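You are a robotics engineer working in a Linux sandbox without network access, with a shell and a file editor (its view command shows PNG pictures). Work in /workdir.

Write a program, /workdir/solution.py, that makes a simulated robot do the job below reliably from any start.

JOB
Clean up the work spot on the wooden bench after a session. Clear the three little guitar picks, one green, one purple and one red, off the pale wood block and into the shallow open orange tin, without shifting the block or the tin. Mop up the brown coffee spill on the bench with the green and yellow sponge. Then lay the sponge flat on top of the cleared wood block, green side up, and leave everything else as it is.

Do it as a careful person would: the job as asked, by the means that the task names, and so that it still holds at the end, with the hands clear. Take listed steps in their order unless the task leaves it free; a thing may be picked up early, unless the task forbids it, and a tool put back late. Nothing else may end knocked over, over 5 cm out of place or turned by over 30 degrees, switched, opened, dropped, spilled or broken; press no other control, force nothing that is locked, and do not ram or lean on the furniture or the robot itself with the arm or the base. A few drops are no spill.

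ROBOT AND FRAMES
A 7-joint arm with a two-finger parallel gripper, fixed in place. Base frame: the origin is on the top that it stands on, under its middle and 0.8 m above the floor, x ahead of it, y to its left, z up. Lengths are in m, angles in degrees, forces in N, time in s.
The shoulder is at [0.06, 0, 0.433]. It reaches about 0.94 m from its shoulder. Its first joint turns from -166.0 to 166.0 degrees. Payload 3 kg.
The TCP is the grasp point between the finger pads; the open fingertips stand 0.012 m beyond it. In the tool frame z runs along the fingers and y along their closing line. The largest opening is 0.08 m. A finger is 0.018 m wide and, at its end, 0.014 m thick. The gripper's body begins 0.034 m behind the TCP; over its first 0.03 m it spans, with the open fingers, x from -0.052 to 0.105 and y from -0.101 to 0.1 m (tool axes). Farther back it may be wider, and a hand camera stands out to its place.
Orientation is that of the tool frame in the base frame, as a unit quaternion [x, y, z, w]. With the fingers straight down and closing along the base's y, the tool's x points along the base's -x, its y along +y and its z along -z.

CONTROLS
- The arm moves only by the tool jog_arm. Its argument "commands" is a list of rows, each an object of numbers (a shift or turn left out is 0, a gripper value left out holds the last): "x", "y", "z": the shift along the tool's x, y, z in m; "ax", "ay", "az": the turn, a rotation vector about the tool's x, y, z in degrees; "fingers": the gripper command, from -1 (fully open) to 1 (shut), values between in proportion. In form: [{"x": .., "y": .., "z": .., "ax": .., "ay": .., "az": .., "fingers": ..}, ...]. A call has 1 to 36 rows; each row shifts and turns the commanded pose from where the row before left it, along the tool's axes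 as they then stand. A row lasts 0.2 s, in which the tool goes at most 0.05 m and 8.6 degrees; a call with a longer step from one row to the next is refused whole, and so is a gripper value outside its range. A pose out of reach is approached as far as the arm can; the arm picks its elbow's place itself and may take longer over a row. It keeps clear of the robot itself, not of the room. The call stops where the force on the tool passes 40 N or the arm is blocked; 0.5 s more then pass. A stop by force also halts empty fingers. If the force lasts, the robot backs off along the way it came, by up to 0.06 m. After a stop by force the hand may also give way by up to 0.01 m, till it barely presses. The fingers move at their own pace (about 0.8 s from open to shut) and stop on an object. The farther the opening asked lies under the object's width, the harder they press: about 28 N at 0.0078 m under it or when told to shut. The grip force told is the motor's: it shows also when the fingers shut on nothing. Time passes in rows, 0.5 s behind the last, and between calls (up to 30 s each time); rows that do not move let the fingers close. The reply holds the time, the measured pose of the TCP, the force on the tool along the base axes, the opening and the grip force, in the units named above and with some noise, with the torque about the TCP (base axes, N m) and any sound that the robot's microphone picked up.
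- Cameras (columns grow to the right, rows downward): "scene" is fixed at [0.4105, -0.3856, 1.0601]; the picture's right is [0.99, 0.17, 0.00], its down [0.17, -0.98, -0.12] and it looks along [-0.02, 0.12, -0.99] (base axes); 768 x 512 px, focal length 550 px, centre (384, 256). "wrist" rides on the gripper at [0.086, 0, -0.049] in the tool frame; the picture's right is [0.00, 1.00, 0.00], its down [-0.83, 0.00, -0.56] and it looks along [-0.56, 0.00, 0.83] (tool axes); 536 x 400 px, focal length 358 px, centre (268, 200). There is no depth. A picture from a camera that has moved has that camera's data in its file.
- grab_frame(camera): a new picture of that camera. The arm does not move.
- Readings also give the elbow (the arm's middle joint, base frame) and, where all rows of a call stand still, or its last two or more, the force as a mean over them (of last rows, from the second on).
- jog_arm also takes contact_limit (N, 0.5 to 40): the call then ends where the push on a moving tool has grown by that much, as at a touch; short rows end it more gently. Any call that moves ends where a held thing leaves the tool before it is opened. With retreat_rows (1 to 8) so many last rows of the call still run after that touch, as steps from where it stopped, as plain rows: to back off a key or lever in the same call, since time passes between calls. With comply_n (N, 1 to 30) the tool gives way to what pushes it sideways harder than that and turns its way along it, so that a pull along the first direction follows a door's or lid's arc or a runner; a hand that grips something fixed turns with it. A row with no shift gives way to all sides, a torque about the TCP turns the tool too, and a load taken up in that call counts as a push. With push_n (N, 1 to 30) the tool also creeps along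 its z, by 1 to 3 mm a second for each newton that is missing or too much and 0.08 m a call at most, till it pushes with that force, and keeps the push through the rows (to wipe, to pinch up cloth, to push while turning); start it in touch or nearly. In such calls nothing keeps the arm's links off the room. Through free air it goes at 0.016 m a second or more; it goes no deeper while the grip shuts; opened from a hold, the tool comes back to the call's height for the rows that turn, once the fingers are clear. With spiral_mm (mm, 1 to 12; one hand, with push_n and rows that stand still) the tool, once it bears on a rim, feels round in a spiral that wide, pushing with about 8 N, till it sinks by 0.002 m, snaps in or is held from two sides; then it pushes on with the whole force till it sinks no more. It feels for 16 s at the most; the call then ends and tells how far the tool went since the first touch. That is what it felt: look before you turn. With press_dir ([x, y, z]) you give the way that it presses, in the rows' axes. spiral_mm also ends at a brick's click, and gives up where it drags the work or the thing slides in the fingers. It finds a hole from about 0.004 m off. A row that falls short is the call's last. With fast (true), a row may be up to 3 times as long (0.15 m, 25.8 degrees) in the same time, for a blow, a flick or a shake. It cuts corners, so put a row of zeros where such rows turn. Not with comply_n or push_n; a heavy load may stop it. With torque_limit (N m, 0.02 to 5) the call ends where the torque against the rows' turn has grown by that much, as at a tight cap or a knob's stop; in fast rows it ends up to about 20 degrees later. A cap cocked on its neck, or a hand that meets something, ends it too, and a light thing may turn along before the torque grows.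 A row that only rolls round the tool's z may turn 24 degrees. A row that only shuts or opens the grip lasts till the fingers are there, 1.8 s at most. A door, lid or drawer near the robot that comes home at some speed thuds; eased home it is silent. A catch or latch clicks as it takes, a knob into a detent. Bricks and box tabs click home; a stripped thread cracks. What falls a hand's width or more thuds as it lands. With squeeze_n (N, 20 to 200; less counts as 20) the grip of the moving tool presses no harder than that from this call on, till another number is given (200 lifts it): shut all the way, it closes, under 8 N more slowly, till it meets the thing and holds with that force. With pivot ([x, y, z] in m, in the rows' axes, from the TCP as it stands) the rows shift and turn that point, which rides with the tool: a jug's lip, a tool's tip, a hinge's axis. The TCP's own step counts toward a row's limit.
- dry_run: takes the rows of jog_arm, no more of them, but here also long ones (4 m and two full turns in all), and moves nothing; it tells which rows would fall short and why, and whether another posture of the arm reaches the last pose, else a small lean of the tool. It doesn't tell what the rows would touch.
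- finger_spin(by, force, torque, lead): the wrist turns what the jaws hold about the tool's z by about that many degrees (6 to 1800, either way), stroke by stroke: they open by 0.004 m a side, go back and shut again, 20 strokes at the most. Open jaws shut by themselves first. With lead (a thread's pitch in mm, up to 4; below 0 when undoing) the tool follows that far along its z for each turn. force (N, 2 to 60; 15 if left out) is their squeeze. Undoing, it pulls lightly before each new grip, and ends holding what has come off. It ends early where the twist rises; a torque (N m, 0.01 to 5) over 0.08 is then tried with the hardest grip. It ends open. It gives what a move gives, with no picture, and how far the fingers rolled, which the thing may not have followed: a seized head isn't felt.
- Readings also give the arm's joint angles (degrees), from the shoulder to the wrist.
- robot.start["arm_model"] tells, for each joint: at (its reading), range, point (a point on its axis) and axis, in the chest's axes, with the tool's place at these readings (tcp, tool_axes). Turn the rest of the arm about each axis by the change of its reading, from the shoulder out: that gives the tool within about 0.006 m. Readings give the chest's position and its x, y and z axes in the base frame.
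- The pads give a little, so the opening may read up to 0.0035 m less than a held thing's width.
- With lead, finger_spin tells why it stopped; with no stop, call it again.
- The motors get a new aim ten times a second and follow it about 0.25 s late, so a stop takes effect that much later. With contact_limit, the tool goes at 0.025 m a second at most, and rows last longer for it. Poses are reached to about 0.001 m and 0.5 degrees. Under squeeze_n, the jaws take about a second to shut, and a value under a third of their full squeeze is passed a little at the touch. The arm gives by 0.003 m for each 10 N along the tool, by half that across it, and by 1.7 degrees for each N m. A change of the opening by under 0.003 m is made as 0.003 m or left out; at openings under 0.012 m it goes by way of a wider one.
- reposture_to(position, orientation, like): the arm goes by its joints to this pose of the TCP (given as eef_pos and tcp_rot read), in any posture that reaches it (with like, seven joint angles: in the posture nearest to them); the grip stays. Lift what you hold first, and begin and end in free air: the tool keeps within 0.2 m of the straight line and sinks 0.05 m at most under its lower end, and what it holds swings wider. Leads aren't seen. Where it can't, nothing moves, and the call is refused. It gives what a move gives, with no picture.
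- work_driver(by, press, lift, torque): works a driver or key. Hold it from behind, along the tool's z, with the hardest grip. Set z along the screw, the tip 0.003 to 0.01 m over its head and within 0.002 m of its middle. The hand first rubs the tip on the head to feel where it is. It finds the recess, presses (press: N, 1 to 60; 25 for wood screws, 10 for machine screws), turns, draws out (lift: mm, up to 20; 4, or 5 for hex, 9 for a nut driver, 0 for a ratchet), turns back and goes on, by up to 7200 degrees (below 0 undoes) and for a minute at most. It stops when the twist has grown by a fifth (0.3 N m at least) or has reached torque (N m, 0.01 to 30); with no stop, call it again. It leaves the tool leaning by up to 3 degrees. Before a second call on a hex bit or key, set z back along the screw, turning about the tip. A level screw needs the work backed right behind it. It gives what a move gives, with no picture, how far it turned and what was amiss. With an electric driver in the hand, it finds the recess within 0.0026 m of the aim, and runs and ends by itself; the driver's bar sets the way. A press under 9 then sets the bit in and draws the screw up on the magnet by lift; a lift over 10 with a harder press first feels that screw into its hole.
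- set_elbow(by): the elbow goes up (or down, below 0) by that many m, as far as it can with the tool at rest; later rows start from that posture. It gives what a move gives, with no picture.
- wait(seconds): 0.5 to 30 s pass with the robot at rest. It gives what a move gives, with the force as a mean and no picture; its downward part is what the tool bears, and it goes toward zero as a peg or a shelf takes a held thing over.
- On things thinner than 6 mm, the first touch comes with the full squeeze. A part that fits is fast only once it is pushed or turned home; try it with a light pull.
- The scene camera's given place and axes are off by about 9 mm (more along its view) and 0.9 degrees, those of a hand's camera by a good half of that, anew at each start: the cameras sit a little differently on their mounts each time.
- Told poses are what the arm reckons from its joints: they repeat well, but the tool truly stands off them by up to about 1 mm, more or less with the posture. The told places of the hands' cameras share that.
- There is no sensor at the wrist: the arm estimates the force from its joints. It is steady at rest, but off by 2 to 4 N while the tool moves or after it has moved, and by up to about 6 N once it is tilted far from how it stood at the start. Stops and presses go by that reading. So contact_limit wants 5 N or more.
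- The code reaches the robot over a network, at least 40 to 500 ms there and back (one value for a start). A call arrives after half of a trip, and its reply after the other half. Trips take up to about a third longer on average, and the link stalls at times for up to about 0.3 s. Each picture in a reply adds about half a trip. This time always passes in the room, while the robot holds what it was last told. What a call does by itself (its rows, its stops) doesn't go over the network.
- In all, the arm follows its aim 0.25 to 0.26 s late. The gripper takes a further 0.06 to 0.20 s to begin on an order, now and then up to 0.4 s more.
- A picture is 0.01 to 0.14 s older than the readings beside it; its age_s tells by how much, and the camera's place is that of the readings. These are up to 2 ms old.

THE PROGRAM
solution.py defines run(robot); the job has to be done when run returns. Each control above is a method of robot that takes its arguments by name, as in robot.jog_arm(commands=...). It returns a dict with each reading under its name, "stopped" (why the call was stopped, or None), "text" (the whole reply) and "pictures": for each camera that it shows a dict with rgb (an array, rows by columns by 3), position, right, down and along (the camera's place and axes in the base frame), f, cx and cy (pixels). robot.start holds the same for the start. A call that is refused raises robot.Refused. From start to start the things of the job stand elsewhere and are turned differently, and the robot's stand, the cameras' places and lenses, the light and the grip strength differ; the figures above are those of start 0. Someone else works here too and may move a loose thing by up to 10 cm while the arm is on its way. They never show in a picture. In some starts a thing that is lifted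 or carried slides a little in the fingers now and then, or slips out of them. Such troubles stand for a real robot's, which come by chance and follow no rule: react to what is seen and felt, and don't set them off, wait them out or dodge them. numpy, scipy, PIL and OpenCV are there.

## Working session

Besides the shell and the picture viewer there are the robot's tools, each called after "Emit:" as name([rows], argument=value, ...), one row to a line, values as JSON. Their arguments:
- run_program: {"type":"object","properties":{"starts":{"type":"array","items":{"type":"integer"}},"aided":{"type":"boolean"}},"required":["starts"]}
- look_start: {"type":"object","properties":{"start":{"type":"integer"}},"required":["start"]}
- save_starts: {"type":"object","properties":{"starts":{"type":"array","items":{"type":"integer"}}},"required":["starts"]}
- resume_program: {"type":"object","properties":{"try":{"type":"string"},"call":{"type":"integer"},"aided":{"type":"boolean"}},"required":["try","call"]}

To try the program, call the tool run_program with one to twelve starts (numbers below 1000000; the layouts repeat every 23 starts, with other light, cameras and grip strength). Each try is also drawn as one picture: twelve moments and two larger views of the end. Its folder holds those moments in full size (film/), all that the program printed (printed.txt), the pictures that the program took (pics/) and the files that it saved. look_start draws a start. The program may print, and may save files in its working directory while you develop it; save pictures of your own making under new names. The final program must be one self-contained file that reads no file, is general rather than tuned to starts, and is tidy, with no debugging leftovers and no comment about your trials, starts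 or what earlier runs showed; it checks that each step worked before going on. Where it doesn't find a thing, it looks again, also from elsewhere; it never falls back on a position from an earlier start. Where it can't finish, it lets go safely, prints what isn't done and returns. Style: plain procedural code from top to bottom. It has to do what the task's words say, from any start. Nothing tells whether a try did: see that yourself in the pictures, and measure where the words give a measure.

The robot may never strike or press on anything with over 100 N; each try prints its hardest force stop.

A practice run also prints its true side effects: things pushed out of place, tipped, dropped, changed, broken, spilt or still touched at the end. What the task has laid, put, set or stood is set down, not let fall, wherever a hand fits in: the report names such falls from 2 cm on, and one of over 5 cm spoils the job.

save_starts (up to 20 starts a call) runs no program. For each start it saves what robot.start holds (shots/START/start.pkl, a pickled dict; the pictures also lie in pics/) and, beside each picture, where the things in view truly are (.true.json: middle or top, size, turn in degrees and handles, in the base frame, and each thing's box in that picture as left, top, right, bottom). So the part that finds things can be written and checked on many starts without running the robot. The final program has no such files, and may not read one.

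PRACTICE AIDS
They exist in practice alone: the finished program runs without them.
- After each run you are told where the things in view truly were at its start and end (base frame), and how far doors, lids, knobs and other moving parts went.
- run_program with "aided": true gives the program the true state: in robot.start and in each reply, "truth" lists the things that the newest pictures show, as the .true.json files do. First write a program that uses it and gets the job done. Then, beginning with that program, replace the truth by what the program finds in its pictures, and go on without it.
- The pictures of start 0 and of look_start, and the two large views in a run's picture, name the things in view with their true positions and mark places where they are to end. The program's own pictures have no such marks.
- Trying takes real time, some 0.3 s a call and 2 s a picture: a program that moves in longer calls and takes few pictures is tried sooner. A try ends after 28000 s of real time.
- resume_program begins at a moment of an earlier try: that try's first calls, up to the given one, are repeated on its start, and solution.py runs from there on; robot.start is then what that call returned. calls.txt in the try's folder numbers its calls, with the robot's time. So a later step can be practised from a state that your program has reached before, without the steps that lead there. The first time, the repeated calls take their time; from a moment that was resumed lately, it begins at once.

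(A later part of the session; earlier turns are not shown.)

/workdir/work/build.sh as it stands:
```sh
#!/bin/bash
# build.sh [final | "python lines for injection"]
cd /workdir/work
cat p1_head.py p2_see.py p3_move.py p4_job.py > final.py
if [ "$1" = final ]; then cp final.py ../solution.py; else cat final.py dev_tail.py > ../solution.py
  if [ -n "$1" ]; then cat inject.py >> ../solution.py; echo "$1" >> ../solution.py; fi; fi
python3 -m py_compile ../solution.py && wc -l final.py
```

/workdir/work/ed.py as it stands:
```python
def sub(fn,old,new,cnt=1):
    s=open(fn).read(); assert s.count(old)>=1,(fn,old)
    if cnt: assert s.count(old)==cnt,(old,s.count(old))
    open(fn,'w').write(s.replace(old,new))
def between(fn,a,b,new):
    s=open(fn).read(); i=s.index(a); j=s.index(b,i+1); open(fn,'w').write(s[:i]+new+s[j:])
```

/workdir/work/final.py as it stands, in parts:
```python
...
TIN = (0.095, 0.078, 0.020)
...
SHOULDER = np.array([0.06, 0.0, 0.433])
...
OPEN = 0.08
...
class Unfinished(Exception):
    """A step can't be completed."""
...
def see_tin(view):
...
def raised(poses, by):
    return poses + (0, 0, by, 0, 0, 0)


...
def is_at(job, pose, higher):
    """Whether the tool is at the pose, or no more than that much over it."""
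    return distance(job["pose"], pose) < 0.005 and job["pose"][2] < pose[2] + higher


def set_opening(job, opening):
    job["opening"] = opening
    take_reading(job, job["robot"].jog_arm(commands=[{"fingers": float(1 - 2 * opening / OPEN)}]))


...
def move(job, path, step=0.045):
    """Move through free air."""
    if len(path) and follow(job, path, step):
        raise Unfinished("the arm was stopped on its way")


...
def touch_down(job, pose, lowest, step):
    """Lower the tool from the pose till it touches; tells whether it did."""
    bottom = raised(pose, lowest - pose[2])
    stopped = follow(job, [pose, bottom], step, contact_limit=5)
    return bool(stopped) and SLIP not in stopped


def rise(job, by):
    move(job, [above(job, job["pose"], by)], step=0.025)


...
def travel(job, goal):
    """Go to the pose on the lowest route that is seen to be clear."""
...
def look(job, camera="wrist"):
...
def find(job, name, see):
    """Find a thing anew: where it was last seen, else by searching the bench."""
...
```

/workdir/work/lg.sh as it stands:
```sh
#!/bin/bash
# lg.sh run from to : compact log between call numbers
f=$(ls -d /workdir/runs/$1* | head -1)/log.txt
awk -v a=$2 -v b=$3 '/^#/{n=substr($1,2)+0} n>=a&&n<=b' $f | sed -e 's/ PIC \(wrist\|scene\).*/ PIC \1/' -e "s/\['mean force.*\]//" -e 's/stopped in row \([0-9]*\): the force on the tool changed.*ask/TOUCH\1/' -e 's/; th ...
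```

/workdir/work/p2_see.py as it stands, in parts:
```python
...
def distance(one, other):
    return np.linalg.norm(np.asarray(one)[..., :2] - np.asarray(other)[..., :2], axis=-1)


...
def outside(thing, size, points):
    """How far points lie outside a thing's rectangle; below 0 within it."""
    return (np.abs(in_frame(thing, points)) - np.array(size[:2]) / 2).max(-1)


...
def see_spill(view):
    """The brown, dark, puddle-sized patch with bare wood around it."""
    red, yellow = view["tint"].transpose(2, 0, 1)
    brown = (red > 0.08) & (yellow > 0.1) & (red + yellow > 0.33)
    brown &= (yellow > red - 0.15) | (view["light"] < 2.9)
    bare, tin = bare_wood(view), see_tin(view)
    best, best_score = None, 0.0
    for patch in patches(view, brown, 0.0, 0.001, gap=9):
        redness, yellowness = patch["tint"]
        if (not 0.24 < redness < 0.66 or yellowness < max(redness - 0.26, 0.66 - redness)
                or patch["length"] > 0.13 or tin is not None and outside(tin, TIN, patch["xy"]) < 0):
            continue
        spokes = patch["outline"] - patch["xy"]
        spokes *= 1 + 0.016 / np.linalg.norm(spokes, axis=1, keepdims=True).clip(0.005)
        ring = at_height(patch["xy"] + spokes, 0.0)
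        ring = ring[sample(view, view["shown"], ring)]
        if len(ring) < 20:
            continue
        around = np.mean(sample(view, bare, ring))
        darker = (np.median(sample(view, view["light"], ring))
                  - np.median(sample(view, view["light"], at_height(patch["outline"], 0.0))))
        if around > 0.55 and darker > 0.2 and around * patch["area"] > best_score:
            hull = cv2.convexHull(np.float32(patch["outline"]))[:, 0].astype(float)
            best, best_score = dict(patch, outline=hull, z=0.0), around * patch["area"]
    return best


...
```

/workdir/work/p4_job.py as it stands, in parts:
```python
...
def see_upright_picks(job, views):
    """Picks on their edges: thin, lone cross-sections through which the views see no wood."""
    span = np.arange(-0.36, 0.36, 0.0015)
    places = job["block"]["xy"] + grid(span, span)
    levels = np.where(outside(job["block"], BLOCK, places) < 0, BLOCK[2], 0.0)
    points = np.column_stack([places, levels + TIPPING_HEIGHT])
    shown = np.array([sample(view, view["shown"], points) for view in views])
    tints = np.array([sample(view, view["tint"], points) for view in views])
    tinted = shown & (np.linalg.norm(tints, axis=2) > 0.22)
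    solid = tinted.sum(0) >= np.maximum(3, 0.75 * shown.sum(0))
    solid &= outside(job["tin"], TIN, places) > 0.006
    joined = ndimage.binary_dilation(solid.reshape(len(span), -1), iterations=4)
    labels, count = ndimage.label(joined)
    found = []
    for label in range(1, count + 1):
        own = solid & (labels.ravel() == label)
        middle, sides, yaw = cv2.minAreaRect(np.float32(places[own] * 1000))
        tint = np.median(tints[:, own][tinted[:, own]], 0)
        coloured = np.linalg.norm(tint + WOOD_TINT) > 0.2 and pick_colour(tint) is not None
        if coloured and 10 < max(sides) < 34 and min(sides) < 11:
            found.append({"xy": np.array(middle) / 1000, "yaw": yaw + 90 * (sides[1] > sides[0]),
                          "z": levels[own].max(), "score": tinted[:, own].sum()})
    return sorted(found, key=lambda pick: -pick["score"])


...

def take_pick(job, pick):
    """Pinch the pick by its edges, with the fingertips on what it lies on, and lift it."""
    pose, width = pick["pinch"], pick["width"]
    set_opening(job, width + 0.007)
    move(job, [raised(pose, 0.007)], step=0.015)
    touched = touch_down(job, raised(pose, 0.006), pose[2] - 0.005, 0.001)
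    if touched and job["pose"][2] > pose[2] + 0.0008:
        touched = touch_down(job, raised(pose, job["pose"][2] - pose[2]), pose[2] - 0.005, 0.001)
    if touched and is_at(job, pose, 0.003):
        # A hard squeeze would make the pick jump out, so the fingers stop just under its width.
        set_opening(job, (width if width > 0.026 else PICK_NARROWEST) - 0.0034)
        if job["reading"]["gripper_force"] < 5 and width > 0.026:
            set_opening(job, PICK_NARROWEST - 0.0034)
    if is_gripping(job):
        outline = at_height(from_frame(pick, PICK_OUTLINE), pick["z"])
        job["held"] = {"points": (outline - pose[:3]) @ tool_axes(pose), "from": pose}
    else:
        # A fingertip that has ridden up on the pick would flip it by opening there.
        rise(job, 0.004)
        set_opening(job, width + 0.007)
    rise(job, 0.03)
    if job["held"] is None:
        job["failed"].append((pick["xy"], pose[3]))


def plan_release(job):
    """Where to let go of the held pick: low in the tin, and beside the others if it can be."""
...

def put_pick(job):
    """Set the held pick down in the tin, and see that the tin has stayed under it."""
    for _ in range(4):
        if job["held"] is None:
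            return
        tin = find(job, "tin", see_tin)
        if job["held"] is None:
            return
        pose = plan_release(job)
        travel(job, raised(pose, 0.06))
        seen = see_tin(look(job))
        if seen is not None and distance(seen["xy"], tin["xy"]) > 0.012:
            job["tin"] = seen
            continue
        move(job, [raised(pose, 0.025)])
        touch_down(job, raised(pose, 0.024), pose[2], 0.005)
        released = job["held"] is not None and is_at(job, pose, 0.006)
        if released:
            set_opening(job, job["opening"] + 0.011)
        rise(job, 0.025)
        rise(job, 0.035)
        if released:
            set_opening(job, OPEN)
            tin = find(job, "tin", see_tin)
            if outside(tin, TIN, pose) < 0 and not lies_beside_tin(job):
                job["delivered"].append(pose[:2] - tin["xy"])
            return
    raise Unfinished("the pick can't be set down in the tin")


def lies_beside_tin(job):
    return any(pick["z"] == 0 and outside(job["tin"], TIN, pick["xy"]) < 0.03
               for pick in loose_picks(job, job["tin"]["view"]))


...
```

View /workdir/work/o.png

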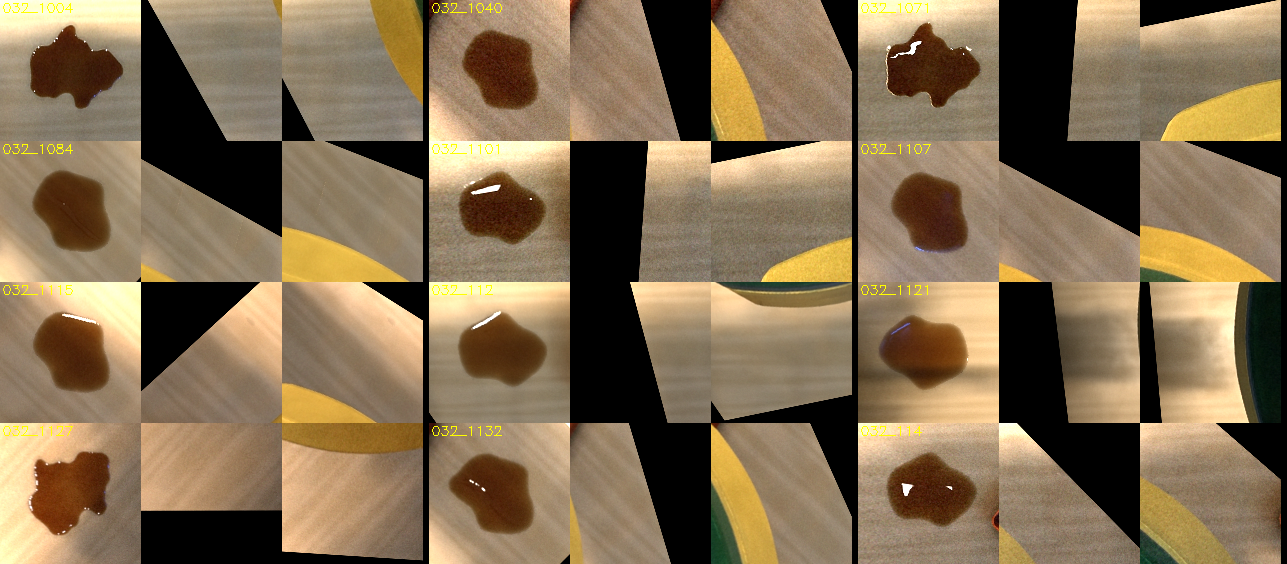

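```bash
cd /workdir/work; python3 - <<'E'
from ed import *
sub('p4_job.py','''    solid &= outside(job["tin"], TIN, places) > 0.006
''','''    solid &= (outside(job["tin"], TIN, places) > 0.006) & (distance(places, SHOULDER) > 0.25)
''')
sub('p2_see.py','''        if (not 0.24 < redness < 0.66 or yellowness < max(redness - 0.26, 0.66 - redness)
                or patch["length"] > 0.13 or tin is not None and outside(tin, TIN, patch["xy"]) < 0):
            continue
''','''        coffee = 0.24 < redness < 0.66 and yellowness >= max(redness - 0.26, 0.66 - redness)
        in_tin = tin is not None and outside(tin, TIN, patch["xy"]) < 0
        if not coffee or in_tin or patch["length"] > 0.13:
            continue
''')
E
./build.sh; awk 'length>100{print FILENAME": "FNR}' p[1-4]_*.py; ./lg.sh 032_start1132 60 112 170; ./lg.sh 032_start1115 226 262 170
```

```text
1650 final.py
#60 repo 0  t92.6 [0.2185,0.2747,0.1896] y204 p-0 F [0.3,-0.4,-0.4] op 0.0235 g 11.6 q [58,-3,2,171,0,12,36]   
#61 repo 0  t94.4 [0.2282,0.268,0.1893] y235 p-0 F [-0.2,-0.5,0.2] op 0.0235 g 11.6 q [59,-3,-1,171,0,13,3]   
#62 repo 0  t96.1 [0.238,0.2618,0.1892] y266 p-0 F [0.7,-0.1,1.1] op 0.0235 g 12.0 q [60,-3,-4,171,-2,12,-29]   
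#63 repo 0  t97.9 [0.2476,0.2548,0.1896] y-63 p0 F [0.8,-0.3,0.0] op 0.0235 g 11.6 q [61,-3,-8,171,-2,13,-62]   
#64 repo 0  t99.8 [0.2567,0.248,0.1894] y-32 p0 F [0.8,0.4,-0.4] op 0.0235 g 12.0 q [52,-3,-1,171,0,13,-96]   
#65 repo 0  t101.6 [0.2658,0.2402,0.1892] y-0 p-0 F [0.4,-1.4,-0.2] op 0.0235 g 11.9 q [54,-3,-5,171,-1,13,-129]   
#66 repo 0  t103.3 [0.2747,0.2321,0.1891] y31 p-0 F [3.1,-0.1,1.1] op 0.0235 g 11.6 q [55,-3,-8,171,-2,13,-162]   
#67 4  t105.0 [0.2404,0.1958,0.0788] y31 p0 F [1.6,-1.7,1.8] op 0.0206 g 0.0 q [43,27,7,170,10,-18,-171] stopped in row 4: the held thing left the tool
#68 1  t106.0 [0.2404,0.1957,0.0787] y31 p-0 F [1.8,-2.0,1.9] op 0.0206 g 0.0 q [43,27,7,170,10,-18,-171]   
#69 PIC wrist
  = see_tin  -> None
#70 1  t107.5 [0.2271,0.18,0.0431] y31 p-0 F [2.5,-0.8,-0.2] op 0.0206 g 0.1 q [42,39,6,169,8,-28,-171]   
#71 6  cont t109.5 [0.2258,0.1803,0.018] y31 p-0 F [2.3,-1.2,1.7] op 0.0206 g 0.2 q [43,45,5,165,7,-31,-171]   
#72 1  t110.5 [0.226,0.1803,0.0437] y31 p0 F [1.1,0.1,-0.8] op 0.0206 g 0.0 q [43,39,5,169,7,-28,-170]   
#73 2  t111.7 [0.2401,0.1949,0.0783] y31 p-0 F [1.8,-1.0,0.6] op 0.0206 g 0.0 q [44,27,5,171,7,-18,-170]   
  = put_pick  -> None
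#74 1  t113.2 [0.24,0.1952,0.0783] y31 p0 F [0.2,-1.3,-1.0] op 0.0798 g 0.1 q [44,28,5,171,7,-19,-170]   
#75 3  t114.7 [0.2716,0.2292,0.1647] y31 p0 F [2.3,-3.0,1.2] op 0.0798 g 0.0 q [55,3,-7,171,3,6,-166]   
#76 repo 0  t117.1 [0.3213,0.3677,0.165] y39 p0 F [1.1,-1.5,0.7] op 0.0798 g 0.0 q [52,16,3,146,-2,17,-162]   
#77 repo 0  t118.9 [0.3368,0.5226,0.1646] y46 p-0 F [0.8,0.4,0.4] op 0.0798 g 0.0 q [59,32,3,118,-4,31,-162]   
#78 PIC wrist
  = loose_picks  -> [{yaw:340,z:0.045,mf:0.1592,colour:green,on_wood:True,xy:[0.2982,0.497]},{yaw:44.38,z:0.045,mf:0.1754,colour:purple,on_wood:True,xy:[0.3238,0.5094]}]
>> hover_over_pick
  = pinch green [[0.2982,0.4993,0.0573,408.9875,0.0,0.0],0.02446,0.8397] skew 21
  = pinch purple [[0.3255,0.5076,0.0573,45.3794,0.0,0.0],0.03,2.209] skew 89
  = pinch green [[0.2982,0.4993,0.0573,408.9875,0.0,0.0],0.02446,0.8397] skew 21
#79 repo 0  t121.2 [0.2985,0.4988,0.1647] y49 p0 F [-0.7,-0.5,-0.2] op 0.0798 g 0.1 q [68,27,-3,126,3,27,-166]   
#80 2  t122.3 [0.2979,0.4989,0.1073] y49 p-0 F [0.8,-1.0,-1.0] op 0.0798 g 0.0 q [66,35,-1,124,2,21,-166]   
#81 PIC wrist
  = loose_picks  -> [{yaw:44.89,z:0.045,mf:0.1661,colour:purple,on_wood:True,xy:[0.3238,0.5095]},{yaw:339.2,z:0.045,mf:0.2166,colour:green,on_wood:True,xy:[0.2982,0.4969]
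  = pinch green [[0.2981,0.4992,0.0573,408.2128,0.0,0.0],0.02446,0.92] skew 21
  = hover_over_pick  -> {yaw:339.2,z:0.045,mf:0.2166,colour:green,on_wood:True,xy:[0.2982,0.4969],pinch:[0.2981,0.4992,0.0573,408.2128,0.0,0.0],width:0.02446}
>> take_pick
#82 1  t124.7 [0.2978,0.4991,0.1069] y49 p-0 F [0.8,-0.1,-0.4] op 0.0313 g 0.1 q [66,35,-1,124,2,21,-166]   
#83 3  t126.1 [0.2976,0.5002,0.0646] y48 p-0 F [2.2,-1.1,0.0] op 0.0313 g 0.0 q [67,42,-2,121,4,18,-167]   
#84 13  cont t129.2 [0.298,0.4984,0.0574] y48 p0 F [-0.2,-1.1,0.6] op 0.0313 g 0.1 q [67,43,-2,121,4,16,-166] TOUCH11  
#85 1  t130.6 [0.2978,0.4991,0.0589] y48 p0 F [1.0,-0.9,3.4] op 0.0212 g 0.0 q [67,43,-2,121,4,16,-166]   
#86 1  t131.6 [0.2981,0.4984,0.0609] y48 p0 F [1.4,-1.5,-0.7] op 0.0212 g 0.1 q [67,42,-2,121,4,16,-166]   
#87 1  t132.8 [0.298,0.4985,0.0608] y48 p0 F [1.4,-1.5,-0.7] op 0.0313 g 0.2 q [67,42,-2,121,4,16,-166]   
#88 2  t134.1 [0.2987,0.4987,0.0916] y48 p0 F [0.9,0.1,0.3] op 0.0313 g 0.1 q [66,38,-2,123,3,19,-166]   
  = take_pick  -> None
>> put_pick
  = put_pick  -> None
#89 1  t135.4 [0.2986,0.4988,0.0914] y48 p0 F [0.9,0.1,0.2] op 0.08 g 0.0 q [66,38,-2,123,3,19,-166]   
#90 2  t136.8 [0.2988,0.4988,0.165] y48 p0 F [0.6,0.0,1.0] op 0.08 g 0.1 q [68,27,-3,126,3,26,-166]   
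#91 repo 0  t138.0 [0.3381,0.522,0.1653] y46 p-0 F [2.5,-1.7,-0.6] op 0.08 g 0.1 q [62,32,0,117,1,31,-165]   
#92 PIC wrist
  = loose_picks  -> [{yaw:44.49,z:0.045,mf:0.1813,colour:purple,on_wood:True,xy:[0.3237,0.5094]},{yaw:342.2,z:0.045,mf:0.2154,colour:green,on_wood:True,xy:[0.2983,0.4941]
>> hover_over_pick
  = pinch purple [[0.3254,0.5076,0.0573,45.4888,0.0,0.0],0.03,2.215] skew 89
  = pinch green [[0.2995,0.4979,0.0573,421.2152,0.0,0.0],0.02552,2.639] skew 11
  = pinch purple [[0.3254,0.5076,0.0573,45.4888,0.0,0.0],0.03,2.215] skew 89
#93 repo 0  t140.3 [0.3252,0.5075,0.1657] y46 p-0 F [1.3,-0.3,-0.6] op 0.08 g 0.1 q [60,29,3,122,-2,29,-162]   
#94 2  t141.5 [0.3257,0.5079,0.1064] y45 p0 F [1.4,-1.4,0.3] op 0.08 g 0.0 q [59,38,3,119,-4,23,-160]   
#95 PIC wrist
  = loose_picks  -> [{yaw:44.95,z:0.045,mf:0.1615,colour:purple,on_wood:True,xy:[0.3239,0.5093]},{yaw:342,z:0.045,mf:0.1825,colour:green,on_wood:True,xy:[0.2984,0.4939]}]
  = pinch purple [[0.3256,0.5075,0.0573,45.9459,0.0,0.0],0.03,2.193] skew 89
  = hover_over_pick  -> {yaw:44.95,z:0.045,mf:0.1615,colour:purple,on_wood:True,xy:[0.3239,0.5093],pinch:[0.3256,0.5075,0.0573,45.9459,0.0,0.0],width:0.03}
>> take_pick
#96 1  t143.8 [0.3255,0.5076,0.1066] y45 p0 F [0.7,-1.1,-0.3] op 0.0374 g 0.1 q [59,37,3,119,-4,23,-160]   
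#97 3  t145.1 [0.3259,0.5076,0.0648] y46 p0 F [0.9,0.0,1.9] op 0.0374 g 0.2 q [60,44,2,117,-4,20,-161]   
#98 13  cont t148.0 [0.3253,0.5073,0.0573] y46 p0 F [1.0,-1.3,0.4] op 0.0374 g 0.1 q [60,45,2,116,-4,19,-161] TOUCH11  
#99 1  t149.2 [0.3254,0.5073,0.0573] y46 p0 F [1.4,-1.3,0.2] op 0.0294 g 15.0 q [60,45,2,116,-4,19,-161]   
#100 2  t150.4 [0.3255,0.5071,0.0872] y46 p0 F [0.7,1.2,-0.4] op 0.0294 g 15.9 q [59,40,2,118,-4,22,-161]   
  = take_pick  -> None
>> put_pick
#101 2  t151.7 [0.325,0.5073,0.1295] y46 p-0 F [2.5,0.1,1.1] op 0.0294 g 15.8 q [58,34,4,120,-5,26,-161]   
#102 repo 0  t153.8 [0.308,0.3572,0.1299] y40 p-0 F [0.7,-0.3,0.8] op 0.0254 g 0.0 q [51,21,3,148,-6,11,-160] the held thing left the tool o  ['heard: thud']
#103 repo 0  t154.9 [0.3074,0.3579,0.1297] y40 p-0 F [0.9,-1.6,-0.6] op 0.0254 g 0.0 q [52,21,2,148,-4,11,-161]   
#104 repo 0  t157.2 [0.2585,0.2231,0.1302] y34 p-0 F [3.9,0.2,1.1] op 0.0254 g 0.1 q [47,12,1,171,-1,-2,-165]   
#105 PIC wrist
  = see_tin  -> {xy:[0.2089,0.1791],yaw:120.4,z:0,mf:1.171}
  = put_pick  -> None
#106 1  t159.4 [0.2585,0.2231,0.1301] y34 p-0 F [3.9,0.2,1.1] op 0.0798 g 0.0 q [47,12,1,171,-1,-2,-165]   
#107 1  t160.4 [0.2654,0.2315,0.1646] y34 p-0 F [-0.2,0.1,0.1] op 0.0798 g 0.0 q [44,3,4,171,0,6,-166]   
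#108 repo 0  t162.1 [0.3176,0.3711,0.1652] y41 p-0 F [0.2,-1.2,0.2] op 0.0798 g 0.0 q [51,16,4,146,-2,18,-164]   
#109 repo 0  t163.9 [0.3376,0.5236,0.1648] y48 p-0 F [2.4,-1.1,1.3] op 0.0798 g 0.0 q [59,32,3,117,-3,31,-163]   
#110 PIC wrist
  = loose_picks  -> [{yaw:341.3,z:0.045,mf:0.1582,colour:green,on_wood:True,xy:[0.2986,0.4936]},{yaw:233.9,z:0,mf:0.2952,colour:purple,on_wood:True,xy:[0.3248,0.3737]}]
>> hover_over_pick
  = pinch green [[0.2999,0.4975,0.0573,420.2535,0.0,0.0],0.02552,0.7326] skew 11
  = pinch purple [[0.3272,0.3732,0.0123,300.8529,0.0,0.0],0.02439,0.7903] skew 23
  = pinch green [[0.2999,0.4975,0.0573,420.2535,0.0,0.0],0.02552,0.7326] skew 11
#111 repo 0  t166.9 [0.2999,0.4981,0.1646] y60 p0 F [2.7,-1.4,1.8] op 0.0798 g 0.1 q [61,27,3,126,-3,27,-174]   
#112 2  t168.2 [0.2998,0.4972,0.1076] y60 p-0 F [0.1,-1.0,0.8] op 0.0798 g 0.0 q [61,35,3,124,-5,21,-172]   
#226 repo 0  t306.7 [0.3355,0.2378,0.1296] y121 p0 F [-0.3,-1.2,-3.9] op 0.0797 g 0.0 q [40,16,0,160,-1,5,100]   
#227 repo 0  t309.1 [0.3906,0.366,0.1303] y128 p0 F [0.3,0.6,-3.4] op 0.0797 g 0.0 q [48,26,0,137,1,17,100]   
#228 repo 0  t310.8 [0.415,0.5119,0.1293] y134 p-0 F [-0.8,-0.1,-2.6] op 0.0797 g 0.1 q [55,40,0,109,-1,31,102]   
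#229 PIC wrist
  = see_sponge  -> {xy:[0.4408,0.491],yaw:43.74,z:0,mf:0.6306}
  = grasp {0:0.1656,15:1.528,25:2.361,-12:1.541} [[0.4408,0.491,0.024,223.7355,0.0,0.0],0.6311]
>> grasp_sponge
#230 repo 0  t313.2 [0.4236,0.5043,0.1293] y164 p-0 F [-0.3,0.0,-4.0] op 0.0797 g 0.1 q [54,40,0,109,0,31,71]   
#231 repo 0  t314.8 [0.4324,0.4973,0.129] y194 p0 F [-1.7,1.3,-2.1] op 0.0797 g 0.0 q [53,40,0,109,-1,31,40]   
#232 repo 0  t316.4 [0.4411,0.4898,0.1292] y224 p0 F [0.0,0.6,-1.2] op 0.0797 g 0.1 q [52,40,0,110,0,31,8]   
#233 1  t317.4 [0.4417,0.4918,0.0946] y224 p-0 F [-0.9,0.5,-1.5] op 0.0797 g 0.0 q [52,44,0,107,0,28,9]   
#234 PIC wrist
  = see_sponge  -> {xy:[0.4408,0.4899],yaw:43.55,z:0,mf:0.711}
#235 2  t319.0 [0.4406,0.4909,0.0589] y224 p-0 F [0.0,0.3,-1.1] op 0.0797 g 0.0 q [52,49,0,105,-1,25,9]   
#236 8  cont t321.4 [0.4401,0.4907,0.023] y224 p-0 F [0.8,-0.2,-1.8] op 0.0797 g 0.1 q [52,54,0,102,-1,23,9]   
#237 1  t322.7 [0.4401,0.4909,0.0241] y224 p-0 F [0.5,-0.5,-0.6] op 0.0355 g 9.6 q [52,54,0,102,-1,23,9]   
  = grasp_sponge  -> None
#238 2  t324.0 [0.4404,0.4908,0.0582] y224 p-0 F [0.9,1.1,-2.2] op 0.0355 g 8.9 q [52,49,0,105,-1,25,9]   
  = take_sponge  -> None
  = plan_wipe [arr(320,2),0] -> [arr(13,6),0.0521]
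>> wipe
#239 3  t326.8 [0.441,0.4921,0.1732] y224 p-0 F [0.4,-1.0,-2.9] op 0.0355 g 8.5 q [52,34,1,111,-1,35,10]   
#240 repo 0  t328.1 [0.4323,0.4185,0.1733] y224 p-0 F [-2.3,0.1,-0.9] op 0.0355 g 8.6 q [48,27,1,125,-1,28,6]   
#241 repo 0  t329.8 [0.3912,0.2828,0.1734] y224 p-0 F [0.2,2.3,-2.7] op 0.0355 g 9.4 q [40,13,0,149,-1,17,-3]   
#242 repo 0  t331.3 [0.3226,0.1688,0.1737] y225 p-0 F [0.5,1.2,-3.1] op 0.0355 g 8.6 q [34,1,-1,171,1,8,-12]   
#243 4  t332.9 [0.2789,0.1398,0.0542] y225 p0 F [-0.3,0.4,-2.0] op 0.0355 g 8.8 q [32,34,1,169,2,-23,-14]   
#244 11  cont t336.0 [0.2791,0.1403,0.0218] y225 p-0 F [-0.5,2.3,-0.2] op 0.0355 g 9.2 q [33,43,-1,164,-1,-28,-12] TOUCH11  
#245 36  push pres t343.9 [0.2698,0.1383,0.0167] y225 p0 F [-7.0,0.5,5.9] op 0.0358 g 9.2 q [33,45,0,165,-1,-29,-11]   
#246 1  push pres t344.9 [0.2769,0.1403,0.0167] y225 p0 F [-5.4,-1.1,4.4] op 0.0355 g 9.1 q [33,44,-1,164,-1,-28,-11]   
#247 36  push pres t352.9 [0.2719,0.1385,0.0154] y225 p0 F [-5.6,1.4,4.6] op 0.0358 g 8.8 q [34,45,-1,164,-1,-30,-11]   
#248 1  push pres t353.8 [0.2779,0.1399,0.0149] y225 p0 F [-5.8,1.1,6.1] op 0.0358 g 9.8 q [34,45,-1,164,-1,-28,-11]   
#249 36  push pres t361.8 [0.2722,0.1387,0.0147] y225 p0 F [-5.1,2.1,5.1] op 0.0358 g 9.0 q [34,45,-1,164,-1,-30,-10]   
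#250 1  push pres t362.8 [0.2793,0.1405,0.0144] y225 p0 F [-5.0,0.3,5.4] op 0.0355 g 9.4 q [34,45,-1,163,-2,-28,-11]   
#251 2  t364.0 [0.2808,0.1407,0.0476] y225 p-0 F [1.6,0.3,-4.2] op 0.0355 g 9.0 q [34,36,-1,168,-1,-24,-11]   
  = wipe  -> True
#252 4  t365.6 [0.3223,0.1678,0.1708] y225 p-0 F [-1.3,0.3,-2.4] op 0.0355 g 8.3 q [34,1,-1,171,-2,8,-11]   
#253 repo 0  t366.6 [0.3142,0.1809,0.1706] y228 p-0 F [-0.5,0.5,-3.4] op 0.0355 g 8.6 q [35,2,0,171,-2,8,-11]   
#254 PIC wrist
#255 1  t368.1 [0.3144,0.1806,0.1703] y228 p0 F [-0.9,0.7,-4.0] op 0.0355 g 8.7 q [35,2,1,171,3,8,-15]   
#256 repo 0  t369.3 [0.3152,0.1803,0.1709] y243 p0 F [-0.9,-0.6,-3.2] op 0.0355 g 8.5 q [34,1,2,171,-1,8,-27]   
#257 repo 0  t370.9 [0.3163,0.1783,0.1703] y-87 p0 F [0.2,-1.2,-1.2] op 0.0355 g 8.6 q [31,2,4,171,-1,8,-57]   
#258 repo 0  t372.6 [0.318,0.1762,0.1705] y-57 p0 F [1.2,2.2,-2.4] op 0.0355 g 9.1 q [28,2,6,171,-1,8,-88]   
#259 PIC wrist
  = see_stain  -> 0
  = see_stain  -> 0
  = mop_spill  -> True
>> lay_sponge
>> find_block
#260 2  t374.3 [0.3219,0.1789,0.2249] y-57 p0 F [0.8,1.1,-1.9] op 0.0355 g 8.7 q [33,-12,2,171,1,21,-89]   
#261 repo 0  t375.9 [0.2711,0.2986,0.2252] y-51 p0 F [-0.7,0.8,-2.7] op 0.0355 g 9.3 q [53,-5,2,162,0,23,-74]   
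#262 repo 0  t378.1 [0.166,0.3981,0.2249] y-45 p0 F [-1.4,0.3,-2.4] op 0.0355 g 8.3 q [62,1,13,154,-1,24,-59]   
```

```bash
cd /workdir/work; python3 - <<'E'
from ed import *
between('p4_job.py','def put_pick','def lies_beside_tin','''def put_pick(job):
    """Set the held pick down in the tin, and see that the tin has stayed under it."""
    for _ in range(4):
        tin = find(job, "tin", see_tin)
        if job["held"] is None:
            return
        pose = plan_release(job)
        travel(job, raised(pose, 0.06))
        if job["held"] is None:
            return
        seen = see_tin(look(job))
        if seen is not None and distance(seen["xy"], tin["xy"]) > 0.012:
            job["tin"] = seen
            continue
        move(job, [raised(pose, 0.025)])
        touch_down(job, raised(pose, 0.024), pose[2], 0.005)
        released = job["held"] is not None and is_at(job, pose, 0.006)
        if released:
            set_opening(job, job["opening"] + 0.011)
        rise(job, 0.025)
        rise(job, 0.035)
        if released:
            set_opening(job, OPEN)
            tin = find(job, "tin", see_tin)
            if outside(tin, TIN, pose) < 0 and not lies_beside_tin(job):
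                job["delivered"].append(pose[:2] - tin["xy"])
        if job["held"] is None:
            return
    raise Unfinished("the pick can't be set down in the tin")


''')
sub('p4_job.py','''            take_pick(job, pick)
            put_pick(job)
''','''            take_pick(job, pick)
        if job["held"] is not None:
            put_pick(job)
''')
E
./build.sh "DROPS=dict(pick=0,sponge=0); _fool('put_pick','tin',2); _fool('grasp_sponge','sponge',1); _fool('lay_sponge','block',1)"
```

```text
1652 final.py
```

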